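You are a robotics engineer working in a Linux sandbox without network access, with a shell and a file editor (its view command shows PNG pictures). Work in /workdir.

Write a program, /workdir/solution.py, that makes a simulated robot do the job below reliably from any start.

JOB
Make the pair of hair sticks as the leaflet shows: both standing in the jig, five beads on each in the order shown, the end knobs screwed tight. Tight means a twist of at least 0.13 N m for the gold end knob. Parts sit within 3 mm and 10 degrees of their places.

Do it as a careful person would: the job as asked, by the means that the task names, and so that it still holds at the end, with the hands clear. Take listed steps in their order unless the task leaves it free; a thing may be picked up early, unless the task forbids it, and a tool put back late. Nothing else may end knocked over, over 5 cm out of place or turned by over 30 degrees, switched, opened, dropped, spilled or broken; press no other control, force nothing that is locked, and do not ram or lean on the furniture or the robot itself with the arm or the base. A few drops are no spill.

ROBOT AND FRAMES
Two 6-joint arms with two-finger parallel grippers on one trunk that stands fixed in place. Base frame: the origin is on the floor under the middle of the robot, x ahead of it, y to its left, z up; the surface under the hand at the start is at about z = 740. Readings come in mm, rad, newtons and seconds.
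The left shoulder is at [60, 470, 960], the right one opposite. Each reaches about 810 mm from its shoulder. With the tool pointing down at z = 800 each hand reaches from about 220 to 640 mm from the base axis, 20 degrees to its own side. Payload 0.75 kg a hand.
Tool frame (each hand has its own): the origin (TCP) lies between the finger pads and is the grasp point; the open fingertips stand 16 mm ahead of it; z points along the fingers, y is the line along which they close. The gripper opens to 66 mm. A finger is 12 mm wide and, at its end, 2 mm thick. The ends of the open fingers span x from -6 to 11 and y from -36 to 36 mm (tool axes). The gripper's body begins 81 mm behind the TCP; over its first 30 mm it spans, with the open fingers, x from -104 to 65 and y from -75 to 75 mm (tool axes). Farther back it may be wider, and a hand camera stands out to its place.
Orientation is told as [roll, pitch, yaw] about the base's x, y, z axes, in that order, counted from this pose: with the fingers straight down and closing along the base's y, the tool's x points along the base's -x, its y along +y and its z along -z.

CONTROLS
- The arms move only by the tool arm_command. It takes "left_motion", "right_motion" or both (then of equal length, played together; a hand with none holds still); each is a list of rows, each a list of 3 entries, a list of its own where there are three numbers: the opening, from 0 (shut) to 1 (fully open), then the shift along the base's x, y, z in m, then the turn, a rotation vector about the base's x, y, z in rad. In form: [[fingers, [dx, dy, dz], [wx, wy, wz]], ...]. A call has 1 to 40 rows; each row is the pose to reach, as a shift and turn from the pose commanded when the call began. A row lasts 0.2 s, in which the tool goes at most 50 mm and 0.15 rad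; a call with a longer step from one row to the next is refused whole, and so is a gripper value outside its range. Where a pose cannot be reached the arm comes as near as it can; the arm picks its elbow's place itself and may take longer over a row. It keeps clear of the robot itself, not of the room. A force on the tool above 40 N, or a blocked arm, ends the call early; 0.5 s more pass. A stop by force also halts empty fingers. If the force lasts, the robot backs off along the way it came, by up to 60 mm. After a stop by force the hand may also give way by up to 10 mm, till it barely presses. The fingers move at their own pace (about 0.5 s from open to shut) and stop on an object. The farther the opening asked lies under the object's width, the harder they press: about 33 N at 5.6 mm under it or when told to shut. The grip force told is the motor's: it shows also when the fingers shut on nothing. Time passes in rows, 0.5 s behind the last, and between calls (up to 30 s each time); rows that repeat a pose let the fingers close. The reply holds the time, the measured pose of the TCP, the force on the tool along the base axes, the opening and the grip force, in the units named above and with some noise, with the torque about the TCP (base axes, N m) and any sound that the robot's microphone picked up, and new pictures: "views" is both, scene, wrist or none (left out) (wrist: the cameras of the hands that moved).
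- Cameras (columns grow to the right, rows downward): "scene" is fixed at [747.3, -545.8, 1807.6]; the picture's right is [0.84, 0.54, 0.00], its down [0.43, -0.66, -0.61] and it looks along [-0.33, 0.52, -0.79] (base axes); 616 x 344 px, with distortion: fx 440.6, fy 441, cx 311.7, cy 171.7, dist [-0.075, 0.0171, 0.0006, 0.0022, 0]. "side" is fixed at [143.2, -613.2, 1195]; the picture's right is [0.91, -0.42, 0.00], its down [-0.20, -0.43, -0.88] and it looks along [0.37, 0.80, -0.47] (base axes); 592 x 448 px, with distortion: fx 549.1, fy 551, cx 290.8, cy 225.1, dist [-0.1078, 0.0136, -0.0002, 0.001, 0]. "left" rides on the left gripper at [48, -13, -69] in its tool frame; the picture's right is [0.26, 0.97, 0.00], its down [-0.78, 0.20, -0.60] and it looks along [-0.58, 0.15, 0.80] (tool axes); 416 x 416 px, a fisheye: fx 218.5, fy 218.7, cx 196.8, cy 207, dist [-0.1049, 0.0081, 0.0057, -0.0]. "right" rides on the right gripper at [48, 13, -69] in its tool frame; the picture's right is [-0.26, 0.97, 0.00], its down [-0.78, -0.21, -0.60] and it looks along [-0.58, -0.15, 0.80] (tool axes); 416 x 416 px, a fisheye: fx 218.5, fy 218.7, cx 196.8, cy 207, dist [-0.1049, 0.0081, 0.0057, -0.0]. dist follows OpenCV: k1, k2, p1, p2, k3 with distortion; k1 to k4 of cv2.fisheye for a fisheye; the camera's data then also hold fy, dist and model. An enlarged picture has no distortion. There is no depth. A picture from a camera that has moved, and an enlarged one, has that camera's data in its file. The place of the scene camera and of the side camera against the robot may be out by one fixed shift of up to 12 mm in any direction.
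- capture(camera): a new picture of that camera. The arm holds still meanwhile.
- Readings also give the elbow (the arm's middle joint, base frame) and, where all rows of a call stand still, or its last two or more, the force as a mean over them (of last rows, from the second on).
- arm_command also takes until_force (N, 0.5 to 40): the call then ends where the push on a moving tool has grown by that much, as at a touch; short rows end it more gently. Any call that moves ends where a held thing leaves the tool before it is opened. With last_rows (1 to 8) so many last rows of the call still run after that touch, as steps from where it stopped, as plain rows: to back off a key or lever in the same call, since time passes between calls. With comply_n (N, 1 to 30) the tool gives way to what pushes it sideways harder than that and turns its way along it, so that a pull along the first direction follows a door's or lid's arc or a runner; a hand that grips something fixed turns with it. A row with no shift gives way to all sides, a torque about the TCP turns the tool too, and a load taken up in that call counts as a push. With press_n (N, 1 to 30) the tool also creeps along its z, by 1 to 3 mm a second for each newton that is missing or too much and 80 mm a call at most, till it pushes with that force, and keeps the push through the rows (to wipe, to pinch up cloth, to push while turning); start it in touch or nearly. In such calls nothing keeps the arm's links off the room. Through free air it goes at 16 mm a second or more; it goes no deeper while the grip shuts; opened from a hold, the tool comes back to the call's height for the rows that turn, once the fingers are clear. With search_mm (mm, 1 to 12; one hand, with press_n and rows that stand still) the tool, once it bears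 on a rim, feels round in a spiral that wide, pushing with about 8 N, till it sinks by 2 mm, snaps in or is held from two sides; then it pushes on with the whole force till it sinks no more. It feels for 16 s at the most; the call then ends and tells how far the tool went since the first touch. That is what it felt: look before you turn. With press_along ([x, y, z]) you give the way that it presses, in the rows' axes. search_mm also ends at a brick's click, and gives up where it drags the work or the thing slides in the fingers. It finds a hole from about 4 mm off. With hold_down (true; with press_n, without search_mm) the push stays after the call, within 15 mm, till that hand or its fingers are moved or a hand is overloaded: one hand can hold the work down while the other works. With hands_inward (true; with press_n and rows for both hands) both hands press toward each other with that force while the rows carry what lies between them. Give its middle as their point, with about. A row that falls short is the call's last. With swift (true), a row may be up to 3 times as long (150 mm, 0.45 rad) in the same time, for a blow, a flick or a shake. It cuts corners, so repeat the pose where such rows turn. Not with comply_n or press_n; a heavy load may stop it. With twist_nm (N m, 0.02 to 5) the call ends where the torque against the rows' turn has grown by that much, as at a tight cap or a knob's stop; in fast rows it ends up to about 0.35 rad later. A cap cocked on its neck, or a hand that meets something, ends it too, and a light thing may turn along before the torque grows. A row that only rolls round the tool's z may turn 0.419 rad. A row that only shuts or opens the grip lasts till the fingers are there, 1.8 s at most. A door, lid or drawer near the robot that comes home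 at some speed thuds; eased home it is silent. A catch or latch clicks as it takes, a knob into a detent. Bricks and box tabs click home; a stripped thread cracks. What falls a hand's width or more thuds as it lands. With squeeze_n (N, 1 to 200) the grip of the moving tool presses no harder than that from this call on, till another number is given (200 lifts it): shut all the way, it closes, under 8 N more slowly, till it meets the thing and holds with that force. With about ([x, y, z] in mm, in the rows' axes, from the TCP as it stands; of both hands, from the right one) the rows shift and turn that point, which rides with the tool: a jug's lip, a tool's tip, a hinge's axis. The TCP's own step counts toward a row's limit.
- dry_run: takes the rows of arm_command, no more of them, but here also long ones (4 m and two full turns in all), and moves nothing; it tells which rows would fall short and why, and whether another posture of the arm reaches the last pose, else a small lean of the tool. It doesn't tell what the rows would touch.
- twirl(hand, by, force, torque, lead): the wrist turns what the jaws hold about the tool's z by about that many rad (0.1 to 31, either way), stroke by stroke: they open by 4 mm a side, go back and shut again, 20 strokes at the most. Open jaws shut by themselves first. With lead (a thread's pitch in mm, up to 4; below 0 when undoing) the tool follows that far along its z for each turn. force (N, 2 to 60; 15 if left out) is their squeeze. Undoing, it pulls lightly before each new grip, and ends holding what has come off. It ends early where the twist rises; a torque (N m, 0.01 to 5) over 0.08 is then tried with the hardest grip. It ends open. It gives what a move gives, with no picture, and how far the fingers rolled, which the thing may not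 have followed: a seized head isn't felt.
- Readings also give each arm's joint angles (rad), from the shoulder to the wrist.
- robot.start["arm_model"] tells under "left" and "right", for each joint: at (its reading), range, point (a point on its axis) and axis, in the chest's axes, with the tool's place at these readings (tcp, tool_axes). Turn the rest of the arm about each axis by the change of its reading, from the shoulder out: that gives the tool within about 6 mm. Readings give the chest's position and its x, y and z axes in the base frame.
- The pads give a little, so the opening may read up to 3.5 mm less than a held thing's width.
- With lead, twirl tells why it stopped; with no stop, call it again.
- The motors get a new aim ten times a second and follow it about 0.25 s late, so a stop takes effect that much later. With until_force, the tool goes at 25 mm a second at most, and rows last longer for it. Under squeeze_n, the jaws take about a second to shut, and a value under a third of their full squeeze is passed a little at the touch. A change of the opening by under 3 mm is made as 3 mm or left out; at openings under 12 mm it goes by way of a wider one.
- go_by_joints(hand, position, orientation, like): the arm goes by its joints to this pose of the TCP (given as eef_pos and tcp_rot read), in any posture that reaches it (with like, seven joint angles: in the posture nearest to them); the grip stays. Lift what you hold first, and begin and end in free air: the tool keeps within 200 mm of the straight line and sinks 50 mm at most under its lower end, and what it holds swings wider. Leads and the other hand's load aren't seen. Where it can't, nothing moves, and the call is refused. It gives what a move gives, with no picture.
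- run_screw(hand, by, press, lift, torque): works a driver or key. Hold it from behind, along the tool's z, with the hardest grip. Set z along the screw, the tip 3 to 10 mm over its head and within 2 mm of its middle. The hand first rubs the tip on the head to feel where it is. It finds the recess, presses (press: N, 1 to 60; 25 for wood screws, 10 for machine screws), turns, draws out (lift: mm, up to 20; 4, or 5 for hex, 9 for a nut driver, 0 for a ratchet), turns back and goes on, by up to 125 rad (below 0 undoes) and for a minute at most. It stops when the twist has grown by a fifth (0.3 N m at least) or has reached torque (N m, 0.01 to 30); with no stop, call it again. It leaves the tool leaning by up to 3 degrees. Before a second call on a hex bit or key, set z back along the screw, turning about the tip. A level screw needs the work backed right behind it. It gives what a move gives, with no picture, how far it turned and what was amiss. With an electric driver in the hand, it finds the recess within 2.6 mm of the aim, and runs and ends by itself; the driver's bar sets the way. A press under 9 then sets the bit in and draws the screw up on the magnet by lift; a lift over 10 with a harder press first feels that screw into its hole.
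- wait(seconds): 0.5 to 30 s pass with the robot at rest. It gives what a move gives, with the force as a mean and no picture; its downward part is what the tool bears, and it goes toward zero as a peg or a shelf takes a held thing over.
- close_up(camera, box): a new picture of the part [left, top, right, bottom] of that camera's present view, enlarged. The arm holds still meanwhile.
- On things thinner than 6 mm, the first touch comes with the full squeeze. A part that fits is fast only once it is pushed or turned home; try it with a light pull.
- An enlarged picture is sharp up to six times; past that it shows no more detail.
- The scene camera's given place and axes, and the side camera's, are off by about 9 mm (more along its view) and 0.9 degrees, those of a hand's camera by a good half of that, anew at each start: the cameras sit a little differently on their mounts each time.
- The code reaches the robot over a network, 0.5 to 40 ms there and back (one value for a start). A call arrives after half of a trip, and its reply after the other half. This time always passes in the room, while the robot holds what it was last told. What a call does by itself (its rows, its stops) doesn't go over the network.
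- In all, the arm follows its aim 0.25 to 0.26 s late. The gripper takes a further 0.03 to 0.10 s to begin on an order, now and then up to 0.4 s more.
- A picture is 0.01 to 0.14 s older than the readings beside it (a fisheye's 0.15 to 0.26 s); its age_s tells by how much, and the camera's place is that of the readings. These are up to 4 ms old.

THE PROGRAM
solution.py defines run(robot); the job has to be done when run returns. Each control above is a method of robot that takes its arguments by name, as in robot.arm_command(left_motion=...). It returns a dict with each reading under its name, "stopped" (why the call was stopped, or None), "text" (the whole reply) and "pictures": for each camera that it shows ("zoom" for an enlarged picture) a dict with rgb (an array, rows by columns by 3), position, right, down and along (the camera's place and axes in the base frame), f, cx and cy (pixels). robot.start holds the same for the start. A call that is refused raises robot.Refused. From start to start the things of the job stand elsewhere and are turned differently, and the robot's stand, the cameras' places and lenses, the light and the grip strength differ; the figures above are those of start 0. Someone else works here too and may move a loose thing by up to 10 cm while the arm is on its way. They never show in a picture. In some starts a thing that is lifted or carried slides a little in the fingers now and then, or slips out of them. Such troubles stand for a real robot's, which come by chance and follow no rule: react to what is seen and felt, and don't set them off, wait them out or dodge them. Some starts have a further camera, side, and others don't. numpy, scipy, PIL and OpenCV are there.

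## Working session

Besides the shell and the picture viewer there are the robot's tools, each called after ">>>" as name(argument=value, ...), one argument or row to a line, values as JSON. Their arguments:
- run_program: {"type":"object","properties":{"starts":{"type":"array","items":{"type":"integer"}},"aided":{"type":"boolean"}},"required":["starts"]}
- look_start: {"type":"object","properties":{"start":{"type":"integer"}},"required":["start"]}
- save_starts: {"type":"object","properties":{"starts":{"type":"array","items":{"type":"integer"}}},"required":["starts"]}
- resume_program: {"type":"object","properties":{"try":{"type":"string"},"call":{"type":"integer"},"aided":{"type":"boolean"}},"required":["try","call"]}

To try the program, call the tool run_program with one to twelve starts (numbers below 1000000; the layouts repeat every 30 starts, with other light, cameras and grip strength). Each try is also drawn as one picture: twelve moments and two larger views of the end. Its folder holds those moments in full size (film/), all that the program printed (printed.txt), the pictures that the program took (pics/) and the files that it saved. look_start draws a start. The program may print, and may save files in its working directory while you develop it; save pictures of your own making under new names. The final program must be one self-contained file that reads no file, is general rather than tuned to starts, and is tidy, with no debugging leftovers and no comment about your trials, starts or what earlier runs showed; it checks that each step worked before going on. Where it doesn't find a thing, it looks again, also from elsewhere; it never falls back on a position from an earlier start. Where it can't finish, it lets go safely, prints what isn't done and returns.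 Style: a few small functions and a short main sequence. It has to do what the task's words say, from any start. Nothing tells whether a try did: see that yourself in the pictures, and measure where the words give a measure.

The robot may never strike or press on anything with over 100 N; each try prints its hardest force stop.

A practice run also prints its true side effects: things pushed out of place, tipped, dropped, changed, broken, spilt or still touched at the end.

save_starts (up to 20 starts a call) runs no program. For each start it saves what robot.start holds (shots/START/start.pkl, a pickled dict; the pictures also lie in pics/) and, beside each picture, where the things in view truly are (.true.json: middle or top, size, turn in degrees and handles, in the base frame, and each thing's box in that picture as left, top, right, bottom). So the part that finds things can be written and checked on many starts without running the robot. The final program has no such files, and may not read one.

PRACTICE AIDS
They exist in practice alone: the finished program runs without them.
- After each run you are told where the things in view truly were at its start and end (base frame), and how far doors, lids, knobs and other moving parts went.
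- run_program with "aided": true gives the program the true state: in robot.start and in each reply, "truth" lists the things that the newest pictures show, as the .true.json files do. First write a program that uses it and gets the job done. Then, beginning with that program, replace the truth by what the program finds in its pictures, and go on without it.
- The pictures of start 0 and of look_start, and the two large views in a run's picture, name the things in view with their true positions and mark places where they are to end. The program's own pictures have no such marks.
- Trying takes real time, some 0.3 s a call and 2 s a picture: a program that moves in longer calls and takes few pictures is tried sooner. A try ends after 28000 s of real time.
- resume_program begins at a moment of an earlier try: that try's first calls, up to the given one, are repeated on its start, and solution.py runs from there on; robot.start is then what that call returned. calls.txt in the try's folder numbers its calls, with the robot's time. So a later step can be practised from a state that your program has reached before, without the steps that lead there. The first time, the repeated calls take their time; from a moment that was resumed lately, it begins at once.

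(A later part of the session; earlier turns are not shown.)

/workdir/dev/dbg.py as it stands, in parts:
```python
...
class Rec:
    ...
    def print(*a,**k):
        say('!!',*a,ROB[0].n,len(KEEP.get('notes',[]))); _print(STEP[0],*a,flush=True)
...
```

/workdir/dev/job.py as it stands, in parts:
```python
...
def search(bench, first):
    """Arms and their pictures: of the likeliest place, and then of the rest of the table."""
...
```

>>> run_program(
  starts=[211,225,233,235,218,219,239,230,213,215,237,226],
  aided=true,
)

```text
start 211: the program ran to its end; ended at 3059 s after 1360 calls; force stops 0; side effects: none; picture: runs/073_start211/film.png
truly, at the start (base frame, mm): brown hair stick middle [438.0, 302.0, 764.0], turned 0.0 degrees; gold spacer bead middle [436.0, -221.0, 748.0], turned -115.0 degrees; pink barrel bead middle [430.0, -117.0, 751.0], turned -115.0 degrees; white pearl bead middle [462.0, -284.0, 752.0], turned -115.0 degrees; teal faceted bead middle [455.0, -179.0, 751.0], turned -115.0 degrees; purple drum bead middle [371.0, -242.0, 749.0], turned -115.0 degrees; brown hair stick middle [486.0, 302.0, 764.0], turned 0.0 degrees; gold spacer bead middle [520.0, -159.0, 748.0], turned -115.0 degrees; pink barrel bead middle [417.0, -263.0, 751.0], turned -115.0 degrees; white pearl bead middle [410.0, -158.0, 752.0], turned -115.0 degrees; teal faceted bead middle [391.0, -200.0, 751.0], turned -115.0 degrees; purple drum bead middle [501.0, -200.0, 749.0], turned -115.0 degrees; gold end knob middle [592.0, 324.0, 757.0], turned -90.0 degrees; gold end knob middle [592.0, 270.0, 757.0], turned -86.0 degrees; orange barrel bead middle [475.0, -138.0, 751.0], turned -115.0 degrees; bead tray middle [446.0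, -200.0, 744.0], turned -115.0 degrees
truly, at the end (base frame, mm): brown hair stick middle [522.0, 40.0, 841.0], turned 87.0 degrees; gold spacer bead middle [522.0, 39.0, 871.0], turned -171.0 degrees; pink barrel bead middle [522.0, 39.0, 883.0], turned -153.0 degrees; white pearl bead middle [523.0, 120.0, 898.0], turned -99.0 degrees; teal faceted bead middle [522.0, 39.0, 913.0], turned 169.0 degrees; purple drum bead middle [522.0, 39.0, 925.0], turned -163.0 degrees; brown hair stick middle [522.0, 120.0, 841.0], turned 88.0 degrees; gold spacer bead middle [523.0, 120.0, 871.0], turned -132.0 degrees; pink barrel bead middle [523.0, 120.0, 883.0], turned -84.0 degrees; white pearl bead middle [522.0, 39.0, 898.0], turned -155.0 degrees; teal faceted bead middle [522.0, 120.0, 913.0], turned -110.0 degrees; purple drum bead middle [522.0, 120.0, 925.0], turned -100.0 degrees; gold end knob middle [522.0, 40.0, 941.0], turned 153.0 degrees; gold end knob middle [522.0, 120.0, 941.0], turned -2.0 degrees; green faceted bead middle [482.0, -242.0, 751.0], turned -115.0 degrees; bead tray middle [446.0, -200.0, 744.0], turned -115.0 degrees
10 Trying again: the teal bead is not where it was thought to be.
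15 END 3058.7

start 225: the program ran to its end; ended at 3193 s after 1405 calls; force stops 0; side effects: none; picture: runs/073_start225/film.png
truly, at the start (base frame, mm): brown hair stick middle [438.0, 302.0, 764.0], turned 0.0 degrees; gold spacer bead middle [458.0, -163.0, 748.0], turned -83.0 degrees; pink barrel bead middle [397.0, -78.0, 751.0], turned -83.0 degrees; white pearl bead middle [514.0, -202.0, 752.0], turned -83.0 degrees; teal faceted bead middle [452.0, -118.0, 751.0], turned -83.0 degrees; purple drum bead middle [415.0, -215.0, 749.0], turned -83.0 degrees; brown hair stick middle [486.0, 302.0, 764.0], turned 0.0 degrees; gold spacer bead middle [496.0, -65.0, 748.0], turned -83.0 degrees; pink barrel bead middle [464.0, -209.0, 751.0], turned -83.0 degrees; white pearl bead middle [403.0, -124.0, 752.0], turned -83.0 degrees; teal faceted bead middle [409.0, -170.0, 751.0], turned -83.0 degrees; purple drum bead middle [502.0, -111.0, 749.0], turned -83.0 degrees; gold end knob middle [592.0, 318.0, 757.0], turned -85.0 degrees; gold end knob middle [592.0, 276.0, 757.0], turned -90.0 degrees; orange barrel bead middle [447.0, -72.0, 751.0], turned -83.0 degrees; bead tray middle [455.0, -140.0, 744.0], turned -83.0 degrees
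truly, at the end (base frame, mm): brown hair stick middle [522.0, 120.0, 841.0], turned 90.0 degrees; gold spacer bead middle [523.0, 39.0, 871.0], turned 29.0 degrees; pink barrel bead middle [523.0, 120.0, 883.0], turned -100.0 degrees; white pearl bead middle [523.0, 120.0, 898.0], turned -101.0 degrees; teal faceted bead middle [524.0, 40.0, 913.0], turned -100.0 degrees; purple drum bead middle [523.0, 120.0, 925.0], turned -100.0 degrees; brown hair stick middle [523.0, 40.0, 841.0], turned 91.0 degrees; gold spacer bead middle [523.0, 120.0, 871.0], turned -41.0 degrees; pink barrel bead middle [524.0, 40.0, 883.0], turned -91.0 degrees; white pearl bead middle [524.0, 40.0, 898.0], turned -110.0 degrees; teal faceted bead middle [523.0, 120.0, 913.0], turned -126.0 degrees; purple drum bead middle [524.0, 40.0, 925.0], turned -136.0 degrees; gold end knob middle [523.0, 120.0, 941.0], turned 167.0 degrees; gold end knob middle [524.0, 40.0, 941.0], turned -40.0 degrees; bead tray middle [456.0, -141.0, 744.0], turned -83.0 degrees; green faceted bead middle [508.0, -157.0, 751.0], turned -83.0 degrees
5 Trying again: the gold spacer is not where it was thought to be.
15 END 3193.4

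start 233: the program ran to its end; ended at 2589 s after 1165 calls; force stops 0; side effects: none; picture: runs/073_start233/film.png
truly, at the start (base frame, mm): brown hair stick middle [438.0, 302.0, 764.0], turned 0.0 degrees; gold spacer bead middle [423.0, -160.0, 748.0], turned -88.0 degrees; pink barrel bead middle [369.0, -70.0, 751.0], turned -88.0 degrees; white pearl bead middle [475.0, -204.0, 752.0], turned -88.0 degrees; teal faceted bead middle [421.0, -114.0, 751.0], turned -88.0 degrees; purple drum bead middle [375.0, -208.0, 749.0], turned -88.0 degrees; brown hair stick middle [486.0, 302.0, 764.0], turned 0.0 degrees; gold spacer bead middle [469.0, -66.0, 748.0], turned -88.0 degrees; pink barrel bead middle [425.0, -206.0, 751.0], turned -88.0 degrees; white pearl bead middle [371.0, -116.0, 752.0], turned -88.0 degrees; teal faceted bead middle [373.0, -162.0, 751.0], turned -88.0 degrees; purple drum bead middle [471.0, -112.0, 749.0], turned -88.0 degrees; gold end knob middle [590.0, 330.0, 757.0], turned -86.0 degrees; gold end knob middle [596.0, 280.0, 757.0], turned -93.0 degrees; orange barrel bead middle [419.0, -68.0, 751.0], turned -88.0 degrees; bead tray middle [422.0, -137.0, 744.0], turned -88.0 degrees
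truly, at the end (base frame, mm): brown hair stick middle [523.0, 40.0, 841.0], turned 90.0 degrees; gold spacer bead middle [523.0, 41.0, 871.0], turned -149.0 degrees; pink barrel bead middle [523.0, 119.0, 883.0], turned -93.0 degrees; white pearl bead middle [523.0, 119.0, 898.0], turned -77.0 degrees; teal faceted bead middle [523.0, 40.0, 913.0], turned -107.0 degrees; purple drum bead middle [523.0, 40.0, 925.0], turned -104.0 degrees; brown hair stick middle [522.0, 120.0, 841.0], turned 88.0 degrees; gold spacer bead middle [523.0, 119.0, 871.0], turned -110.0 degrees; pink barrel bead middle [524.0, 41.0, 883.0], turned -88.0 degrees; white pearl bead middle [524.0, 40.0, 898.0], turned -108.0 degrees; teal faceted bead middle [523.0, 119.0, 913.0], turned -112.0 degrees; purple drum bead middle [523.0, 119.0, 925.0], turned -121.0 degrees; gold end knob middle [523.0, 120.0, 941.0], turned 164.0 degrees; gold end knob middle [524.0, 40.0, 941.0], turned -66.0 degrees; bead tray middle [424.0, -136.0, 744.0], turned -88.0 degrees; green faceted bead middle [474.0, -158.0, 751.0], turned -88.0 degrees
15 END 2588.7

start 235: the program ran to its end; ended at 2865 s after 1249 calls; force stops 0; side effects: none; picture: runs/073_start235/film.png
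truly, at the start (base frame, mm): brown hair stick middle [438.0, 302.0, 764.0], turned 0.0 degrees; gold spacer bead middle [444.0, -195.0, 748.0], turned -96.0 degrees; pink barrel bead middle [404.0, -98.0, 751.0], turned -96.0 degrees; white pearl bead middle [488.0, -246.0, 752.0], turned -96.0 degrees; teal faceted bead middle [449.0, -149.0, 751.0], turned -96.0 degrees; purple drum bead middle [389.0, -235.0, 749.0], turned -96.0 degrees; brown hair stick middle [486.0, 302.0, 764.0], turned 0.0 degrees; gold spacer bead middle [504.0, -109.0, 748.0], turned -96.0 degrees; pink barrel bead middle [439.0, -241.0, 751.0], turned -96.0 degrees; white pearl bead middle [399.0, -144.0, 752.0], turned -96.0 degrees; teal faceted bead middle [394.0, -190.0, 751.0], turned -96.0 degrees; purple drum bead middle [499.0, -155.0, 749.0], turned -96.0 degrees; gold end knob middle [592.0, 324.0, 757.0], turned -90.0 degrees; gold end knob middle [597.0, 273.0, 757.0], turned -100.0 degrees; orange barrel bead middle [454.0, -104.0, 751.0], turned -96.0 degrees; bead tray middle [446.0, -172.0, 744.0], turned -96.0 degrees
truly, at the end (base frame, mm): brown hair stick middle [523.0, 41.0, 841.0], turned 90.0 degrees; gold spacer bead middle [523.0, 41.0, 871.0], turned -152.0 degrees; pink barrel bead middle [524.0, 120.0, 883.0], turned -102.0 degrees; white pearl bead middle [524.0, 120.0, 898.0], turned -11.0 degrees; teal faceted bead middle [524.0, 120.0, 913.0], turned -102.0 degrees; purple drum bead middle [523.0, 42.0, 925.0], turned -126.0 degrees; brown hair stick middle [523.0, 120.0, 841.0], turned 90.0 degrees; gold spacer bead middle [524.0, 120.0, 871.0], turned -141.0 degrees; pink barrel bead middle [524.0, 41.0, 883.0], turned -103.0 degrees; white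 pearl bead middle [524.0, 41.0, 898.0], turned -140.0 degrees; teal faceted bead middle [524.0, 42.0, 913.0], turned -135.0 degrees; purple drum bead middle [524.0, 120.0, 925.0], turned -114.0 degrees; gold end knob middle [524.0, 120.0, 941.0], turned 162.0 degrees; gold end knob middle [524.0, 42.0, 941.0], turned -48.0 degrees; bead tray middle [447.0, -174.0, 744.0], turned -96.0 degrees; green faceted bead middle [494.0, -202.0, 751.0], turned -96.0 degrees
9 Trying again: the white bead does not lie as it did.
15 END 2865.3

start 218: the program ran to its end; ended at 2645 s after 1154 calls; force stops 0; side effects: none; picture: runs/073_start218/film.png
truly, at the start (base frame, mm): brown hair stick middle [288.0, 352.0, 764.0], turned 0.0 degrees; gold spacer bead middle [350.0, -180.0, 748.0], turned -117.0 degrees; pink barrel bead middle [347.0, -75.0, 751.0], turned -117.0 degrees; white pearl bead middle [374.0, -244.0, 752.0], turned -117.0 degrees; teal faceted bead middle [371.0, -139.0, 751.0], turned -117.0 degrees; purple drum bead middle [285.0, -198.0, 749.0], turned -117.0 degrees; brown hair stick middle [336.0, 352.0, 764.0], turned 0.0 degrees; gold spacer bead middle [436.0, -121.0, 748.0], turned -117.0 degrees; pink barrel bead middle [329.0, -221.0, 751.0], turned -117.0 degrees; white pearl bead middle [326.0, -116.0, 752.0], turned -117.0 degrees; teal faceted bead middle [306.0, -157.0, 751.0], turned -117.0 degrees; purple drum bead middle [416.0, -162.0, 749.0], turned -117.0 degrees; gold end knob middle [447.0, 373.0, 757.0], turned -86.0 degrees; gold end knob middle [442.0, 326.0, 757.0], turned -90.0 degrees; orange barrel bead middle [392.0, -98.0, 751.0], turned -117.0 degrees; bead tray middle [361.0, -160.0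, 744.0], turned -117.0 degrees
truly, at the end (base frame, mm): brown hair stick middle [373.0, 90.0, 841.0], turned 90.0 degrees; gold spacer bead middle [374.0, 90.0, 871.0], turned 106.0 degrees; pink barrel bead middle [374.0, 90.0, 883.0], turned -127.0 degrees; white pearl bead middle [374.0, 90.0, 898.0], turned -100.0 degrees; teal faceted bead middle [369.0, 168.0, 913.0], turned -73.0 degrees; purple drum bead middle [374.0, 91.0, 925.0], turned -153.0 degrees; brown hair stick middle [371.0, 169.0, 841.0], turned 90.0 degrees; gold spacer bead middle [370.0, 169.0, 871.0], turned 142.0 degrees; pink barrel bead middle [370.0, 169.0, 883.0], turned -165.0 degrees; white pearl bead middle [370.0, 169.0, 898.0], turned -82.0 degrees; teal faceted bead middle [374.0, 91.0, 913.0], turned -125.0 degrees; purple drum bead middle [370.0, 168.0, 925.0], turned -73.0 degrees; gold end knob middle [370.0, 168.0, 941.0], turned 140.0 degrees; gold end knob middle [374.0, 91.0, 941.0], turned -51.0 degrees; bandana middle [390.0, -440.0, 744.0], its own corners [[192.0, -536.0, 740.0], [445.0, -456.0, 744.0], [595.0, -390.0, 741.0], [285.0, -521.0, 741.0]], 60% lying open; green faceted bead middle [395.0, -203.0, 751.0], turned -117.0 degrees
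15 END 2645.0

start 219: the program ran to its end; ended at 2444 s after 1099 calls; force stops 0; side effects: none; picture: runs/073_start219/film.png
truly, at the start (base frame, mm): brown hair stick middle [288.0, 402.0, 764.0], turned 0.0 degrees; gold spacer bead middle [329.0, -94.0, 748.0], turned -113.0 degrees; pink barrel bead middle [319.0, 10.0, 751.0], turned -113.0 degrees; white pearl bead middle [358.0, -156.0, 752.0], turned -113.0 degrees; teal faceted bead middle [347.0, -51.0, 751.0], turned -113.0 degrees; purple drum bead middle [266.0, -117.0, 749.0], turned -113.0 degrees; brown hair stick middle [336.0, 402.0, 764.0], turned 0.0 degrees; gold spacer bead middle [411.0, -28.0, 748.0], turned -113.0 degrees; pink barrel bead middle [312.0, -136.0, 751.0], turned -113.0 degrees; white pearl bead middle [301.0, -32.0, 752.0], turned -113.0 degrees; teal faceted bead middle [283.0, -74.0, 751.0], turned -113.0 degrees; purple drum bead middle [393.0, -71.0, 749.0], turned -113.0 degrees; gold end knob middle [447.0, 426.0, 757.0], turned -85.0 degrees; gold end knob middle [432.0, 391.0, 757.0], turned -73.0 degrees; orange barrel bead middle [365.0, -9.0, 751.0], turned -113.0 degrees; bead tray middle [338.0, -73.0, 744.0], turned -113.0 degrees
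truly, at the end (base frame, mm): brown hair stick middle [372.0, 140.0, 841.0], turned 87.0 degrees; gold spacer bead middle [372.0, 139.0, 871.0], turned -52.0 degrees; pink barrel bead middle [372.0, 139.0, 883.0], turned -116.0 degrees; white pearl bead middle [372.0, 139.0, 898.0], turned 148.0 degrees; teal faceted bead middle [374.0, 221.0, 913.0], turned -79.0 degrees; purple drum bead middle [373.0, 220.0, 925.0], turned -68.0 degrees; brown hair stick middle [372.0, 220.0, 841.0], turned 89.0 degrees; gold spacer bead middle [373.0, 221.0, 871.0], turned -125.0 degrees; pink barrel bead middle [373.0, 221.0, 883.0], turned -133.0 degrees; white pearl bead middle [374.0, 221.0, 898.0], turned -148.0 degrees; teal faceted bead middle [372.0, 139.0, 913.0], turned -86.0 degrees; purple drum bead middle [372.0, 140.0, 925.0], turned -133.0 degrees; gold end knob middle [373.0, 140.0, 941.0], turned 145.0 degrees; gold end knob middle [373.0, 220.0, 941.0], turned -101.0 degrees; bandana middle [390.0, -390.0, 744.0], its own corners [[192.0, -486.0, 740.0], [445.0, -406.0, 744.0], [595.0, -340.0, 741.0], [285.0, -471.0, 741.0]], 60% lying open; green faceted bead middle [374.0, -112.0, 751.0], turned -113.0 degrees
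14 The end knob is seated, but the fingers slipped on it before they felt the full twist.
15 END 2443.9

start 239: the program ran to its end; ended at 2751 s after 1197 calls; force stops 0; side effects: none; picture: runs/073_start239/film.png
truly, at the start (base frame, mm): brown hair stick middle [288.0, 302.0, 764.0], turned 0.0 degrees; gold spacer bead middle [299.0, -155.0, 748.0], turned -118.0 degrees; pink barrel bead middle [298.0, -51.0, 751.0], turned -118.0 degrees; white pearl bead middle [321.0, -219.0, 752.0], turned -118.0 degrees; teal faceted bead middle [320.0, -115.0, 751.0], turned -118.0 degrees; purple drum bead middle [233.0, -172.0, 749.0], turned -118.0 degrees; brown hair stick middle [336.0, 302.0, 764.0], turned 0.0 degrees; gold spacer bead middle [386.0, -98.0, 748.0], turned -118.0 degrees; pink barrel bead middle [277.0, -196.0, 751.0], turned -118.0 degrees; white pearl bead middle [276.0, -91.0, 752.0], turned -118.0 degrees; teal faceted bead middle [255.0, -132.0, 751.0], turned -118.0 degrees; purple drum bead middle [364.0, -138.0, 749.0], turned -118.0 degrees; gold end knob middle [447.0, 317.0, 757.0], turned -87.0 degrees; gold end knob middle [442.0, 276.0, 757.0], turned -90.0 degrees; orange barrel bead middle [342.0, -74.0, 751.0], turned -118.0 degrees; bead tray middle [310.0, -135.0, 744.0], turned -118.0 degrees
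truly, at the end (base frame, mm): brown hair stick middle [373.0, 40.0, 841.0], turned 90.0 degrees; gold spacer bead middle [374.0, 40.0, 871.0], turned 15.0 degrees; pink barrel bead middle [374.0, 40.0, 883.0], turned -165.0 degrees; white pearl bead middle [374.0, 40.0, 898.0], turned 10.0 degrees; teal faceted bead middle [374.0, 40.0, 913.0], turned -118.0 degrees; purple drum bead middle [374.0, 40.0, 925.0], turned -30.0 degrees; brown hair stick middle [372.0, 120.0, 841.0], turned 89.0 degrees; gold spacer bead middle [373.0, 120.0, 871.0], turned -145.0 degrees; pink barrel bead middle [373.0, 120.0, 883.0], turned 35.0 degrees; white pearl bead middle [374.0, 120.0, 898.0], turned -94.0 degrees; teal faceted bead middle [373.0, 119.0, 913.0], turned -76.0 degrees; purple drum bead middle [373.0, 119.0, 925.0], turned -134.0 degrees; gold end knob middle [374.0, 40.0, 941.0], turned -68.0 degrees; gold end knob middle [373.0, 120.0, 941.0], turned -79.0 degrees; green faceted bead middle [343.0, -179.0, 751.0], turned -118.0 degrees; bandana middle [390.0, -490.0, 744.0], its own corners [[192.0, -586.0, 740.0], [445.0, -506.0, 744.0], [595.0, -440.0, 741.0], [285.0, -571.0, 741.0]], 60% lying open
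15 END 2751.3

start 230: the program ran to its end; ended at 2514 s after 1073 calls; force stops 0; side effects: none; picture: runs/073_start230/film.png
truly, at the start (base frame, mm): brown hair stick middle [388.0, 402.0, 764.0], turned 0.0 degrees; gold spacer bead middle [424.0, -48.0, 748.0], turned -87.0 degrees; pink barrel bead middle [369.0, 41.0, 751.0], turned -87.0 degrees; white pearl bead middle [476.0, -91.0, 752.0], turned -87.0 degrees; teal faceted bead middle [421.0, -2.0, 751.0], turned -87.0 degrees; purple drum bead middle [376.0, -97.0, 749.0], turned -87.0 degrees; brown hair stick middle [436.0, 402.0, 764.0], turned 0.0 degrees; gold spacer bead middle [468.0, 47.0, 748.0], turned -87.0 degrees; pink barrel bead middle [426.0, -94.0, 751.0], turned -87.0 degrees; white pearl bead middle [371.0, -5.0, 752.0], turned -87.0 degrees; teal faceted bead middle [374.0, -51.0, 751.0], turned -87.0 degrees; purple drum bead middle [471.0, 1.0, 749.0], turned -87.0 degrees; gold end knob middle [548.0, 424.0, 757.0], turned -87.0 degrees; gold end knob middle [542.0, 367.0, 757.0], turned 139.0 degrees; bandana middle [490.0, -390.0, 744.0], its own corners [[292.0, -486.0, 740.0], [545.0, -406.0, 744.0], [695.0, -340.0, 741.0], [385.0, -471.0, 741.0]], 60% lying open
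truly, at the end (base frame, mm): brown hair stick middle [472.0, 140.0, 841.0], turned 87.0 degrees; gold spacer bead middle [472.0, 221.0, 871.0], turned -154.0 degrees; pink barrel bead middle [472.0, 221.0, 883.0], turned -94.0 degrees; white pearl bead middle [472.0, 141.0, 898.0], turned -108.0 degrees; teal faceted bead middle [473.0, 141.0, 913.0], turned -88.0 degrees; purple drum bead middle [473.0, 140.0, 925.0], turned -93.0 degrees; brown hair stick middle [472.0, 220.0, 841.0], turned 87.0 degrees; gold spacer bead middle [472.0, 140.0, 871.0], turned -126.0 degrees; pink barrel bead middle [472.0, 140.0, 883.0], turned -75.0 degrees; white pearl bead middle [472.0, 220.0, 898.0], turned -91.0 degrees; teal faceted bead middle [472.0, 220.0, 913.0], turned -90.0 degrees; purple drum bead middle [472.0, 220.0, 925.0], turned -105.0 degrees; gold end knob middle [472.0, 140.0, 941.0], turned 134.0 degrees; gold end knob middle [472.0, 220.0, 941.0], turned 151.0 degrees; bandana middle [490.0, -390.0, 744.0], its own corners [[292.0, -486.0, 740.0], [545.0, -406.0, 744.0], [695.0, -340.0, 741.0], [385.0, -471.0, 741.0]], 60% lying open; orange barrel bead middle [419.0, 44.0, 751.0], turned -87.0 degrees
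5 Trying again: there is no room to move the gold spacer.
15 END 2513.9

start 213: the program ran to its end; ended at 2584 s after 1104 calls; force stops 0; side effects: none; picture: runs/073_start213/film.png
truly, at the start (base frame, mm): brown hair stick middle [338.0, 302.0, 764.0], turned 0.0 degrees; gold spacer bead middle [381.0, -224.0, 748.0], turned -89.0 degrees; pink barrel bead middle [329.0, -134.0, 751.0], turned -89.0 degrees; white pearl bead middle [432.0, -269.0, 752.0], turned -89.0 degrees; teal faceted bead middle [380.0, -179.0, 751.0], turned -89.0 degrees; purple drum bead middle [332.0, -272.0, 749.0], turned -89.0 degrees; brown hair stick middle [386.0, 302.0, 764.0], turned 0.0 degrees; gold spacer bead middle [429.0, -131.0, 748.0], turned -89.0 degrees; pink barrel bead middle [382.0, -270.0, 751.0], turned -89.0 degrees; white pearl bead middle [330.0, -180.0, 752.0], turned -89.0 degrees; teal faceted bead middle [331.0, -226.0, 751.0], turned -89.0 degrees; purple drum bead middle [430.0, -177.0, 749.0], turned -89.0 degrees; gold end knob middle [496.0, 321.0, 757.0], turned -91.0 degrees; gold end knob middle [535.0, 240.0, 748.0], turned -22.0 degrees; orange barrel bead middle [379.0, -133.0, 751.0], turned -89.0 degrees; bead tray middle [380.0, -201.0, 744.0], turned -89.0 degrees
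truly, at the end (base frame, mm): brown hair stick middle [423.0, 40.0, 841.0], turned 89.0 degrees; gold spacer bead middle [424.0, 40.0, 871.0], turned -140.0 degrees; pink barrel bead middle [423.0, 120.0, 883.0], turned -83.0 degrees; white pearl bead middle [423.0, 120.0, 898.0], turned -78.0 degrees; teal faceted bead middle [424.0, 40.0, 913.0], turned -89.0 degrees; purple drum bead middle [424.0, 120.0, 925.0], turned -71.0 degrees; brown hair stick middle [423.0, 120.0, 841.0], turned 90.0 degrees; gold spacer bead middle [423.0, 120.0, 871.0], turned -119.0 degrees; pink barrel bead middle [424.0, 40.0, 883.0], turned -68.0 degrees; white pearl bead middle [424.0, 40.0, 898.0], turned -119.0 degrees; teal faceted bead middle [423.0, 120.0, 913.0], turned -95.0 degrees; purple drum bead middle [423.0, 39.0, 925.0], turned -102.0 degrees; gold end knob middle [424.0, 120.0, 941.0], turned 140.0 degrees; gold end knob middle [424.0, 39.0, 941.0], turned -93.0 degrees; green faceted bead middle [430.0, -224.0, 751.0], turned -89.0 degrees; bead tray middle [380.0, -202.0, 744.0], turned -89.0 degrees
15 END 2583.6

start 215: the program ran to its end; ended at 2742 s after 1231 calls; force stops 0; side effects: none; picture: runs/073_start215/film.png
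truly, at the start (base frame, mm): brown hair stick middle [388.0, 302.0, 764.0], turned 0.0 degrees; gold spacer bead middle [483.0, -215.0, 748.0], turned -88.0 degrees; pink barrel bead middle [429.0, -125.0, 751.0], turned -88.0 degrees; white pearl bead middle [534.0, -258.0, 752.0], turned -88.0 degrees; teal faceted bead middle [481.0, -169.0, 751.0], turned -88.0 degrees; purple drum bead middle [434.0, -262.0, 749.0], turned -88.0 degrees; brown hair stick middle [436.0, 302.0, 764.0], turned 0.0 degrees; gold spacer bead middle [529.0, -121.0, 748.0], turned -88.0 degrees; pink barrel bead middle [484.0, -260.0, 751.0], turned -88.0 degrees; white pearl bead middle [431.0, -171.0, 752.0], turned -88.0 degrees; teal faceted bead middle [433.0, -217.0, 751.0], turned -88.0 degrees; purple drum bead middle [531.0, -167.0, 749.0], turned -88.0 degrees; gold end knob middle [542.0, 324.0, 757.0], turned -90.0 degrees; gold end knob middle [534.0, 249.0, 755.0], turned 17.0 degrees; orange barrel bead middle [479.0, -123.0, 751.0], turned -88.0 degrees; bead tray middle [482.0, -192.0, 744.0], turned -88.0 degrees
truly, at the end (base frame, mm): brown hair stick middle [472.0, 120.0, 841.0], turned 88.0 degrees; gold spacer bead middle [472.0, 40.0, 871.0], turned -125.0 degrees; pink barrel bead middle [471.0, 40.0, 883.0], turned -106.0 degrees; white pearl bead middle [471.0, 40.0, 898.0], turned -86.0 degrees; teal faceted bead middle [471.0, 40.0, 913.0], turned -71.0 degrees; purple drum bead middle [471.0, 39.0, 925.0], turned -68.0 degrees; brown hair stick middle [472.0, 40.0, 841.0], turned 88.0 degrees; gold spacer bead middle [472.0, 121.0, 871.0], turned -43.0 degrees; pink barrel bead middle [472.0, 121.0, 883.0], turned -79.0 degrees; white pearl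 bead middle [472.0, 121.0, 898.0], turned -134.0 degrees; teal faceted bead middle [473.0, 121.0, 913.0], turned -131.0 degrees; purple drum bead middle [473.0, 121.0, 925.0], turned -129.0 degrees; gold end knob middle [471.0, 40.0, 941.0], turned 135.0 degrees; gold end knob middle [473.0, 121.0, 941.0], turned -9.0 degrees; bead tray middle [481.0, -192.0, 744.0], turned -88.0 degrees; bandana middle [490.0, -490.0, 744.0], its own corners [[292.0, -586.0, 740.0], [545.0, -506.0, 744.0], [695.0, -440.0, 741.0], [385.0, -571.0, 741.0]], 60% lying open
15 END 2742.2

start 237: the program ran to its end; ended at 2608 s after 1131 calls; force stops 0; side effects: none; picture: runs/073_start237/film.png
truly, at the start (base frame, mm): brown hair stick middle [338.0, 352.0, 764.0], turned 0.0 degrees; gold spacer bead middle [376.0, -151.0, 748.0], turned -117.0 degrees; pink barrel bead middle [372.0, -46.0, 751.0], turned -117.0 degrees; white pearl bead middle [400.0, -214.0, 752.0], turned -117.0 degrees; teal faceted bead middle [397.0, -110.0, 751.0], turned -117.0 degrees; purple drum bead middle [311.0, -170.0, 749.0], turned -117.0 degrees; brown hair stick middle [386.0, 352.0, 764.0], turned 0.0 degrees; gold spacer bead middle [462.0, -91.0, 748.0], turned -117.0 degrees; pink barrel bead middle [355.0, -192.0, 751.0], turned -117.0 degrees; white pearl bead middle [352.0, -87.0, 752.0], turned -117.0 degrees; teal faceted bead middle [331.0, -129.0, 751.0], turned -117.0 degrees; purple drum bead middle [441.0, -132.0, 749.0], turned -117.0 degrees; gold end knob middle [492.0, 374.0, 757.0], turned -90.0 degrees; gold end knob middle [497.0, 321.0, 757.0], turned -93.0 degrees; orange barrel bead middle [417.0, -69.0, 751.0], turned -117.0 degrees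; bead tray middle [386.0, -130.0, 744.0], turned -117.0 degrees
truly, at the end (base frame, mm): brown hair stick middle [422.0, 90.0, 841.0], turned 86.0 degrees; gold spacer bead middle [422.0, 89.0, 871.0], turned 47.0 degrees; pink barrel bead middle [422.0, 169.0, 883.0], turned -109.0 degrees; white pearl bead middle [422.0, 89.0, 898.0], turned -106.0 degrees; teal faceted bead middle [422.0, 169.0, 913.0], turned -96.0 degrees; purple drum bead middle [421.0, 169.0, 925.0], turned -102.0 degrees; brown hair stick middle [422.0, 170.0, 841.0], turned 87.0 degrees; gold spacer bead middle [422.0, 169.0, 871.0], turned -109.0 degrees; pink barrel bead middle [422.0, 89.0, 883.0], turned -80.0 degrees; white pearl bead middle [422.0, 169.0, 898.0], turned -108.0 degrees; teal faceted bead middle [422.0, 89.0, 913.0], turned -97.0 degrees; purple drum bead middle [422.0, 89.0, 925.0], turned -110.0 degrees; gold end knob middle [421.0, 169.0, 941.0], turned 136.0 degrees; gold end knob middle [422.0, 90.0, 941.0], turned -39.0 degrees; bandana middle [440.0, -440.0, 744.0], its own corners [[242.0, -536.0, 740.0], [495.0, -456.0, 744.0], [645.0, -390.0, 741.0], [335.0, -521.0, 741.0]], 60% lying open; green faceted bead middle [421.0, -173.0, 751.0], turned -117.0 degrees
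15 END 2607.4

start 226: the program ran to its end; ended at 2549 s after 1133 calls; force stops 0; side effects: none; picture: runs/073_start226/film.png
truly, at the start (base frame, mm): brown hair stick middle [338.0, 302.0, 764.0], turned 0.0 degrees; gold spacer bead middle [417.0, -220.0, 748.0], turned -69.0 degrees; pink barrel bead middle [337.0, -152.0, 751.0], turned -69.0 degrees; white pearl bead middle [480.0, -245.0, 752.0], turned -69.0 degrees; teal faceted bead middle [400.0, -177.0, 751.0], turned -69.0 degrees; purple drum bead middle [387.0, -281.0, 749.0], turned -69.0 degrees; brown hair stick middle [386.0, 302.0, 764.0], turned 0.0 degrees; gold spacer bead middle [431.0, -116.0, 748.0], turned -69.0 degrees; pink barrel bead middle [433.0, -263.0, 751.0], turned -69.0 degrees; white pearl bead middle [354.0, -195.0, 752.0], turned -69.0 degrees; teal faceted bead middle [370.0, -238.0, 751.0], turned -69.0 degrees; purple drum bead middle [447.0, -159.0, 749.0], turned -69.0 degrees; gold end knob middle [482.0, 313.0, 757.0], turned -51.0 degrees; gold end knob middle [486.0, 271.0, 757.0], turned -86.0 degrees; orange barrel bead middle [384.0, -134.0, 751.0], turned -69.0 degrees; bead tray middle [409.0, -198.0, 744.0], turned -69.0 degrees
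truly, at the end (base frame, mm): brown hair stick middle [422.0, 40.0, 841.0], turned 87.0 degrees; gold spacer bead middle [422.0, 41.0, 871.0], turned -132.0 degrees; pink barrel bead middle [424.0, 120.0, 883.0], turned -64.0 degrees; white pearl bead middle [422.0, 41.0, 898.0], turned -94.0 degrees; teal faceted bead middle [422.0, 41.0, 913.0], turned -95.0 degrees; purple drum bead middle [422.0, 41.0, 925.0], turned -87.0 degrees; brown hair stick middle [422.0, 120.0, 841.0], turned 89.0 degrees; gold spacer bead middle [423.0, 121.0, 871.0], turned -69.0 degrees; pink barrel bead middle [422.0, 41.0, 883.0], turned -60.0 degrees; white pearl bead middle [424.0, 120.0, 898.0], turned -88.0 degrees; teal faceted bead middle [424.0, 120.0, 913.0], turned -49.0 degrees; purple drum bead middle [423.0, 121.0, 925.0], turned -104.0 degrees; gold end knob middle [422.0, 40.0, 941.0], turned -16.0 degrees; gold end knob middle [424.0, 121.0, 941.0], turned -49.0 degrees; bead tray middle [409.0, -199.0, 744.0], turned -69.0 degrees; green faceted bead middle [464.0, -202.0, 751.0], turned -69.0 degrees
15 END 2549.0
```

```bash
cd /workdir; for d in runs/073_*; do echo "== $d"; grep -h PULL $d/say.txt; cat $d/printed.txt | cut -c1-150; done; grep -h '^wrench' runs/073_*/say.txt | grep -v None | head
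```

```text
== runs/073_start211
PULL lean 0.60 from 66: 0(0.14) 0(0.07) 0(0.19) 0(0.14) 0(0.10) 0(0.15) 0(0.03) 0(0.05) 0(0.13) 0(0.14)
PULL lean 0.30 from -76: 13(0.16) 14(0.10) 14(0.16) 14(0.18) 14(0.17) 14(0.14)
10 Trying again: the teal bead is not where it was thought to be.
15 END 3058.7
== runs/073_start213
PULL lean 0.30 from -164: 15(0.20) 17(0.20) 18(0.16) 18(0.21) 18(0.19)
PULL lean 0.30 from 50: 0(0.15) 0(0.18) 0(0.16) 0(0.13) 0(0.10) 0(0.19)
15 END 2583.6
== runs/073_start215
PULL lean 0.30 from 51: 4(0.17) 4(0.21) 4(0.21) 4(0.15) 4(0.22)
PULL lean 0.30 from -80: 14(0.12) 17(0.13) 17(0.10) 16(0.10) 17(0.15) 17(0.17) 17(0.12) 17(0.06) 17(0.14) 17(0.16)
15 END 2742.2
== runs/073_start218
PULL lean 0.30 from -129: 8(0.18) 10(0.13) 11(0.16) 12(0.19) 12(0.15)
PULL lean 0.30 from 50: 0(0.21) 0(-0.01) 0(0.08) 0(0.24) 0(0.01) 0(0.14) 0(-0.01) 0(0.17) 0(0.17)
15 END 2645.0
== runs/073_start219
PULL lean 0.30 from 57: 0(0.10) 0(0.09) 0(0.07) 0(0.06) 0(0.12) 0(0.07) 0(0.07) 0(0.12) 0(0.11) 0(0.11) 0(0.08) 0(0.11)
PULL lean 0.30 from -180: 6(0.06) 9(0.13) 10(0.15) 10(0.15) 10(0.13) 10(0.12) 10(0.13) 10(0.07) 10(0.12) 10(0.06) 10(0.15) 10(0.04)
14 The end knob is seated, but the fingers slipped on it before they felt the full twist.
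15 END 2443.9
== runs/073_start225
PULL lean 0.60 from -122: 4(0.11) 6(0.16) 7(0.20) 8(0.18) 8(0.21) 9(0.11) 9(0.17)
PULL lean 0.30 from 77: 0(0.20) -1(0.19) 0(0.16) 0(0.15) 0(0.16)
5 Trying again: the gold spacer is not where it was thought to be.
15 END 3193.4
== runs/073_start226
PULL lean 0.30 from -103: 0(0.17) 0(0.16) 0(0.12) 0(0.13) 0(0.08) 0(0.10) 0(0.10) 0(0.18) 0(0.19)
PULL lean 0.30 from -134: 2(0.16) 3(0.16) 3(0.15) 4(0.21) 4(0.20)
15 END 2549.0
== runs/073_start230
PULL lean 0.30 from 47: 0(0.12) 0(0.08) 0(0.14) 0(0.16) 0(0.11) 0(0.21) 0(0.12) 1(0.13) 0(0.09) 0(0.16)
PULL lean 0.30 from 77: 8(0.10) 9(0.16) 10(0.14) 10(0.13) 11(0.13) 12(0.16) 13(0.18)
5 Trying again: there is no room to move the gold spacer.
15 END 2513.9
== runs/073_start233
PULL lean 0.60 from -146: 10(0.12) 10(0.13) 10(0.19) 9(0.11) 10(0.05) 10(0.07) 10(0.14) 10(0.20) 10(0.10) 10(0.14) 10(0.08) 10(0.18)
PULL lean 0.30 from 76: 0(0.15) 0(0.20) 0(0.22) 0(0.11) 0(0.19) 0(0.16)
15 END 2588.7
== runs/073_start235
PULL lean 0.70 from -135: 0(0.14) 1(0.14) 1(0.11) 2(0.14) 2(0.20) 3(0.16)
PULL lean 0.30 from 72: 0(0.14) 0(0.14) 0(0.05) 0(0.06) 0(0.13) 0(0.14) 0(0.13) 0(0.14) 0(0.13) 0(0.14)
9 Trying again: the white bead does not lie as it did.
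15 END 2865.3
== runs/073_start237
PULL lean 0.30 from -114: 9(0.10) 11(0.09) 11(0.01) 11(0.05) 11(0.12) 11(0.12) 11(0.07) 11(0.06) 11(0.05) 11(0.11) 11(0.14) 11(0.06)
PULL lean 0.30 from 49: 0(0.17) 0(0.18) 0(0.15) 0(0.16) 0(0.21)
15 END 2607.4
== runs/073_start239
PULL lean 0.30 from -158: 0(0.12) 0(0.22) 0(0.16) 0(0.07) 0(0.08) 0(0.11) 0(0.13) 0(0.12) 0(0.11) 0(0.17) 0(0.08) 0(0.13)
PULL lean 0.30 from -154: 11(0.12) 14(0.11) 13(0.17) 14(0.14) 14(0.09) 14(0.07) 14(0.14) 14(0.10) 14(0.11) 14(0.09) 14(0.11) 14(0.18)
15 END 2751.3
wrench -0.01 stopped in row 5 (left hand): the held thing left the tool; the commanded pose is now the measured one 0.0 [-2.01  2.9  -1.45] [-2.   2.1 -0.9]
wrench 0.01 stopped in row 4 (left hand): the held thing left the tool; the commanded pose is now the measured one 0.0 [-1.43  3.43 -2.08] [-2.3  2.1 -0.8]
wrench -0.01 stopped in row 3 (left hand): the held thing left the tool; the commanded pose is now the measured one 0.0 [ 0.24  4.07 -3.93] [ 2.8 -0.5  1.2]
```

```bash
cd /workdir; python3 - <<'EOF'
import re,glob
for d in sorted(glob.glob('runs/073_*')):
    t=open(d+'/log.txt').read().split('--- ')
    last=None; out=[]
    for c in t:
        m=re.search(r'clock: ([\d.]+)',c)
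        if not m: continue
        ck=float(m.group(1))
        if "'swift'" in c.split('\n')[0]: out.append('%s:%.1f'%(re.search(r"motion': (\d+)",c).group(1),ck-last))
        last=ck
    print(d,' '.join(out))
EOF
grep -h '^wrench' runs/073_start235/say.txt runs/073_start225/say.txt runs/073_start218/say.txt | cut -c1-170; grep -B1 -A3 -h "'swift'" runs/073_start235/log.txt | head -12;  grep -h '^stroke' runs/073_start235/say.txt | tail -50 | head -26
```

```text
runs/073_start211 7:2.0 7:2.0 7:1.9 7:1.9 7:1.9 7:1.9 7:2.0 7:2.0 7:2.0 7:2.0 7:2.0 7:1.9 7:1.9 7:1.9 7:1.9 7:1.9
runs/073_start213 7:1.9 7:2.0 7:1.9 7:1.9 7:1.9 7:2.0 7:2.0 7:2.0 7:1.9 7:1.9 7:1.9
runs/073_start215 7:2.0 7:1.9 7:1.9 7:1.9 7:2.0 7:2.0 7:1.9 7:1.9 7:1.9 7:2.0 7:1.9 7:1.9 7:1.9 7:1.9 7:2.0
runs/073_start218 7:2.0 7:1.9 7:1.9 7:1.9 7:2.0 7:1.9 7:1.6 7:2.0 7:2.0 7:1.6 7:2.0 7:1.3 7:1.9 7:1.9
runs/073_start219 7:1.9 7:2.0 7:1.9 7:1.9 7:1.9 7:2.0 7:2.0 7:2.0 7:2.0 7:2.0 7:1.9 7:1.9 7:2.0 7:1.9 7:1.9 7:2.0 7:1.9 7:1.9 7:1.9 7:1.9 7:1.9 7:1.9 7:1.9 7:1.9
runs/073_start225 7:1.9 7:2.0 7:1.9 7:1.9 7:1.9 7:1.9 7:1.9 7:1.9 7:1.9 7:2.0 7:1.9 7:1.9
runs/073_start226 7:1.9 7:1.9 7:1.9 7:1.9 7:1.9 7:1.9 7:1.9 7:1.9 7:1.9 7:1.9 7:1.9 7:1.9 7:1.9 7:2.0
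runs/073_start230 7:2.0 7:1.9 7:2.0 7:2.0 7:1.9 7:2.0 7:1.9 7:2.0 7:2.0 7:1.9 7:1.9 7:1.9 7:2.0 7:1.9 7:2.0 7:2.0 7:1.9
runs/073_start233 7:1.9 7:1.9 7:1.9 7:1.9 7:2.0 7:2.0 7:1.9 7:1.9 7:1.9 7:1.9 7:1.9 7:1.9 7:1.9 7:1.9 7:1.9 7:1.9 7:2.0 7:2.0
runs/073_start235 7:2.0 7:2.0 7:2.0 7:2.0 7:2.0 7:2.0 7:1.9 7:1.9 7:2.0 7:2.0 7:1.9 7:1.9 7:2.0 7:2.0 7:1.9 7:2.0
runs/073_start237 7:1.9 7:2.0 7:2.0 7:1.9 7:1.9 7:2.0 7:1.9 7:1.9 7:2.0 7:2.0 7:1.9 7:1.9 7:2.0 7:1.9 7:1.9 7:2.0 7:2.0
runs/073_start239 7:1.9 7:1.9 7:1.9 7:2.1 7:2.0 7:1.9 7:1.9 7:1.9 7:1.9 7:2.0 7:1.9 7:1.9 7:1.9 7:2.0 7:1.9 7:1.9 7:2.0 7:1.9 7:1.9 7:1.9 7:1.9 7:2.0 7:1.9 7:1.9
wrench 0.14 None 14.7 [-1.55 -1.65  1.23] [-0.6 -0.3  2.2]
wrench 0.14 None 14.7 [-1.8  -0.01 -0.34] [-0.2 -0.5 -0.6]
wrench 0.11 None 14.7 [-1.48 -1.45  1.63] [-3.8  1.1 -1.9]
wrench 0.14 None 14.7 [-1.86 -0.56  0.83] [-3.8  3.3 -1. ]
wrench 0.2 None 14.7 [-1.98 -1.24  0.55] [-3.3  0.7 -1.4]
wrench 0.16 None 14.7 [-1.64 -0.72  1.03] [-3.6  1.4 -2.4]
wrench 0.14 None 14.7 [-1.09 -0.48 -0.8 ] [ 1.6 -1.7  0.7]
wrench 0.14 None 14.7 [-0.95 -0.31  0.21] [-4.3  1.5 -0.7]
wrench 0.05 None 14.7 [-0.21 -1.23 -1.34] [ 8.2 -6.9  4.9]
wrench 0.06 None 14.7 [-0.52 -1.11  1.38] [-5.   2.9 -1.8]
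wrench 0.13 None 14.7 [-0.32 -1.1  -1.12] [-1.2 -0.1  0.1]
wrench 0.14 None 14.7 [-1.35 -0.2  -0.37] [-9.   4.1 -4.2]
wrench 0.13 None 14.7 [-0.38 -0.74  0.62] [ 1.9 -1.9  0.1]
wrench 0.14 None 14.7 [-0.59 -1.27  0.57] [-6.7  3.1 -2.6]
wrench 0.13 None 14.7 [-0.66 -0.38 -0.76] [ 4.9 -3.9  1.1]
wrench 0.14 None 14.7 [-1.06 -0.56 -0.93] [ 0.3 -0.8  0.6]
wrench 0.11 None 14.5 [-1.25  0.62  0.05] [-10.2   7.3  -0.1]
wrench 0.16 None 14.2 [-1.28  1.17  1.37] [ 1.   0.  -0.8]
wrench 0.2 None 14.2 [-1.64  1.73  0.66] [-2.3  3.1 -0.4]
wrench 0.18 None 14.5 [-1.01 -0.29  1.32] [-9.   7.2  0.5]
wrench 0.21 None 14.8 [-0.54 -2.09  0.08] [ 4.7 -1.8  3.2]
wrench 0.11 None 14.5 [-1.18  0.85  1.27] [-3.4  2.5 -0.3]
wrench 0.17 None 14.5 [-1.66  1.75  0.6 ] [-6.3  4.9 -1.3]
wrench 0.2 None 14.8 [-1.99 -1.92 -1.  ] [-3.1  0.5 -0.5]
wrench 0.19 None 14.8 [-1.33 -2.47 -0.22] [-6.7  3.4  1. ]
wrench 0.16 None 14.8 [-1.59 -2.41 -0.78] [-0.4 -0.8  0.3]
wrench 0.15 None 14.8 [-1.63 -2.84  0.17] [-7.1  2.9  0. ]
wrench 0.16 None 14.8 [-1.78 -1.86  0.01] [-4.9  1.  -0.6]
wrench 0.18 None 14.8 [-2.64 -1.38 -0.36] [-0.5 -2.  -1.1]
wrench 0.13 None 14.8 [-2.33 -2.5   0.05] [-1.2  0.2 -0.3]
wrench 0.16 None 14.8 [-2.99 -0.19  0.8 ] [-1.8 -0.6 -0.3]
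wrench 0.19 None 14.8 [-2.82 -0.85  0.97] [ 1.5 -2.3  1. ]
wrench 0.15 None 14.8 [-2.47 -0.94  0.77] [-0.7 -1.9 -0.1]
wrench 0.21 None 14.8 [ 0.15  0.05 -0.63] [-2.2  1.1 -2. ]
wrench -0.01 stopped in row 5 (left hand): the held thing left the tool; the commanded pose is now the measured one 0.0 [-2.01  2.9  -1.45] [-2.   2.1 -0.9]
wrench 0.08 None 14.4 [-0.27  1.21 -0.82] [-1.3  2.4 -2. ]
wrench 0.24 None 14.8 [-0.22  1.01 -0.57] [-0.5  0.5  0.6]
wrench 0.01 stopped in row 4 (left hand): the held thing left the tool; the commanded pose is now the measured one 0.0 [-1.43  3.43 -2.08] [-2.3  2.1 -0.8]
wrench 0.14 None 14.4 [-0.37  0.13 -0.21] [-0.5  1.6  0. ]
wrench -0.01 stopped in row 3 (left hand): the held thing left the tool; the commanded pose is now the measured one 0.0 [ 0.24  4.07 -3.93] [ 2.8 -0.5  1.2]
wrench 0.17 None 14.4 [-0.18  0.53  0.98] [-0.5  1.9 -0.8]
wrench 0.17 None 14.4 [-0.66  1.75 -0.09] [-2.5  3.   0.4]
chest axes: [[1.0, 0.0, 0.0], [0.0, 1.0, 0.0], [0.0, 0.0, 1.0]]
--- 955 arm_command {'left_motion': 7, 'swift': True}
clock: 2185.6
left_eef_pos: [527.0, 56.9, 956.3]
left_tcp_rot: [-0.096, -0.714, -1.072]
--
chest axes: [[1.0, 0.0, 0.0], [0.0, 1.0, 0.0], [0.0, 0.0, 1.0]]
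--- 964 arm_command {'left_motion': 7, 'swift': True}
clock: 2201.7
left_eef_pos: [526.8, 58.5, 954.9]
left_tcp_rot: [-0.103, -0.715, -1.071]
--
stroke 0.8 -0.8 False 15.0
stroke 0.8 -0.8 False 14.7
stroke 0.8 -0.8 False 15.0
stroke 0.8 -0.8 False 15.0
stroke 0.8 -0.8 False 14.7
stroke 0.8 -0.8 False 15.0
stroke 0.8 -0.81 False 14.7
stroke 0.8 -0.8 False 15.0
stroke 0.8 -0.8 False 14.7
stroke 0.8 -0.8 False 15.0
stroke 0.8 -0.81 False 14.7
stroke 0.35 -0.35 False 14.7
stroke 0.35 -0.36 False 14.7
stroke 0.35 -0.36 False 14.7
stroke 0.35 -0.35 False 14.7
stroke 0.35 -0.35 False 14.7
stroke 0.35 -0.35 False 14.7
stroke 0.35 -0.35 False 14.7
stroke 0.35 -0.35 False 14.7
stroke 0.35 -0.35 False 14.7
stroke 0.35 -0.35 False 14.7
stroke 0.35 0.21 True 15.0
stroke 0.35 0.2 True 15.0
stroke 0.8 -0.8 False 14.7
stroke 0.8 -0.8 False 15.0
stroke 0.8 -0.8 False 14.7
```

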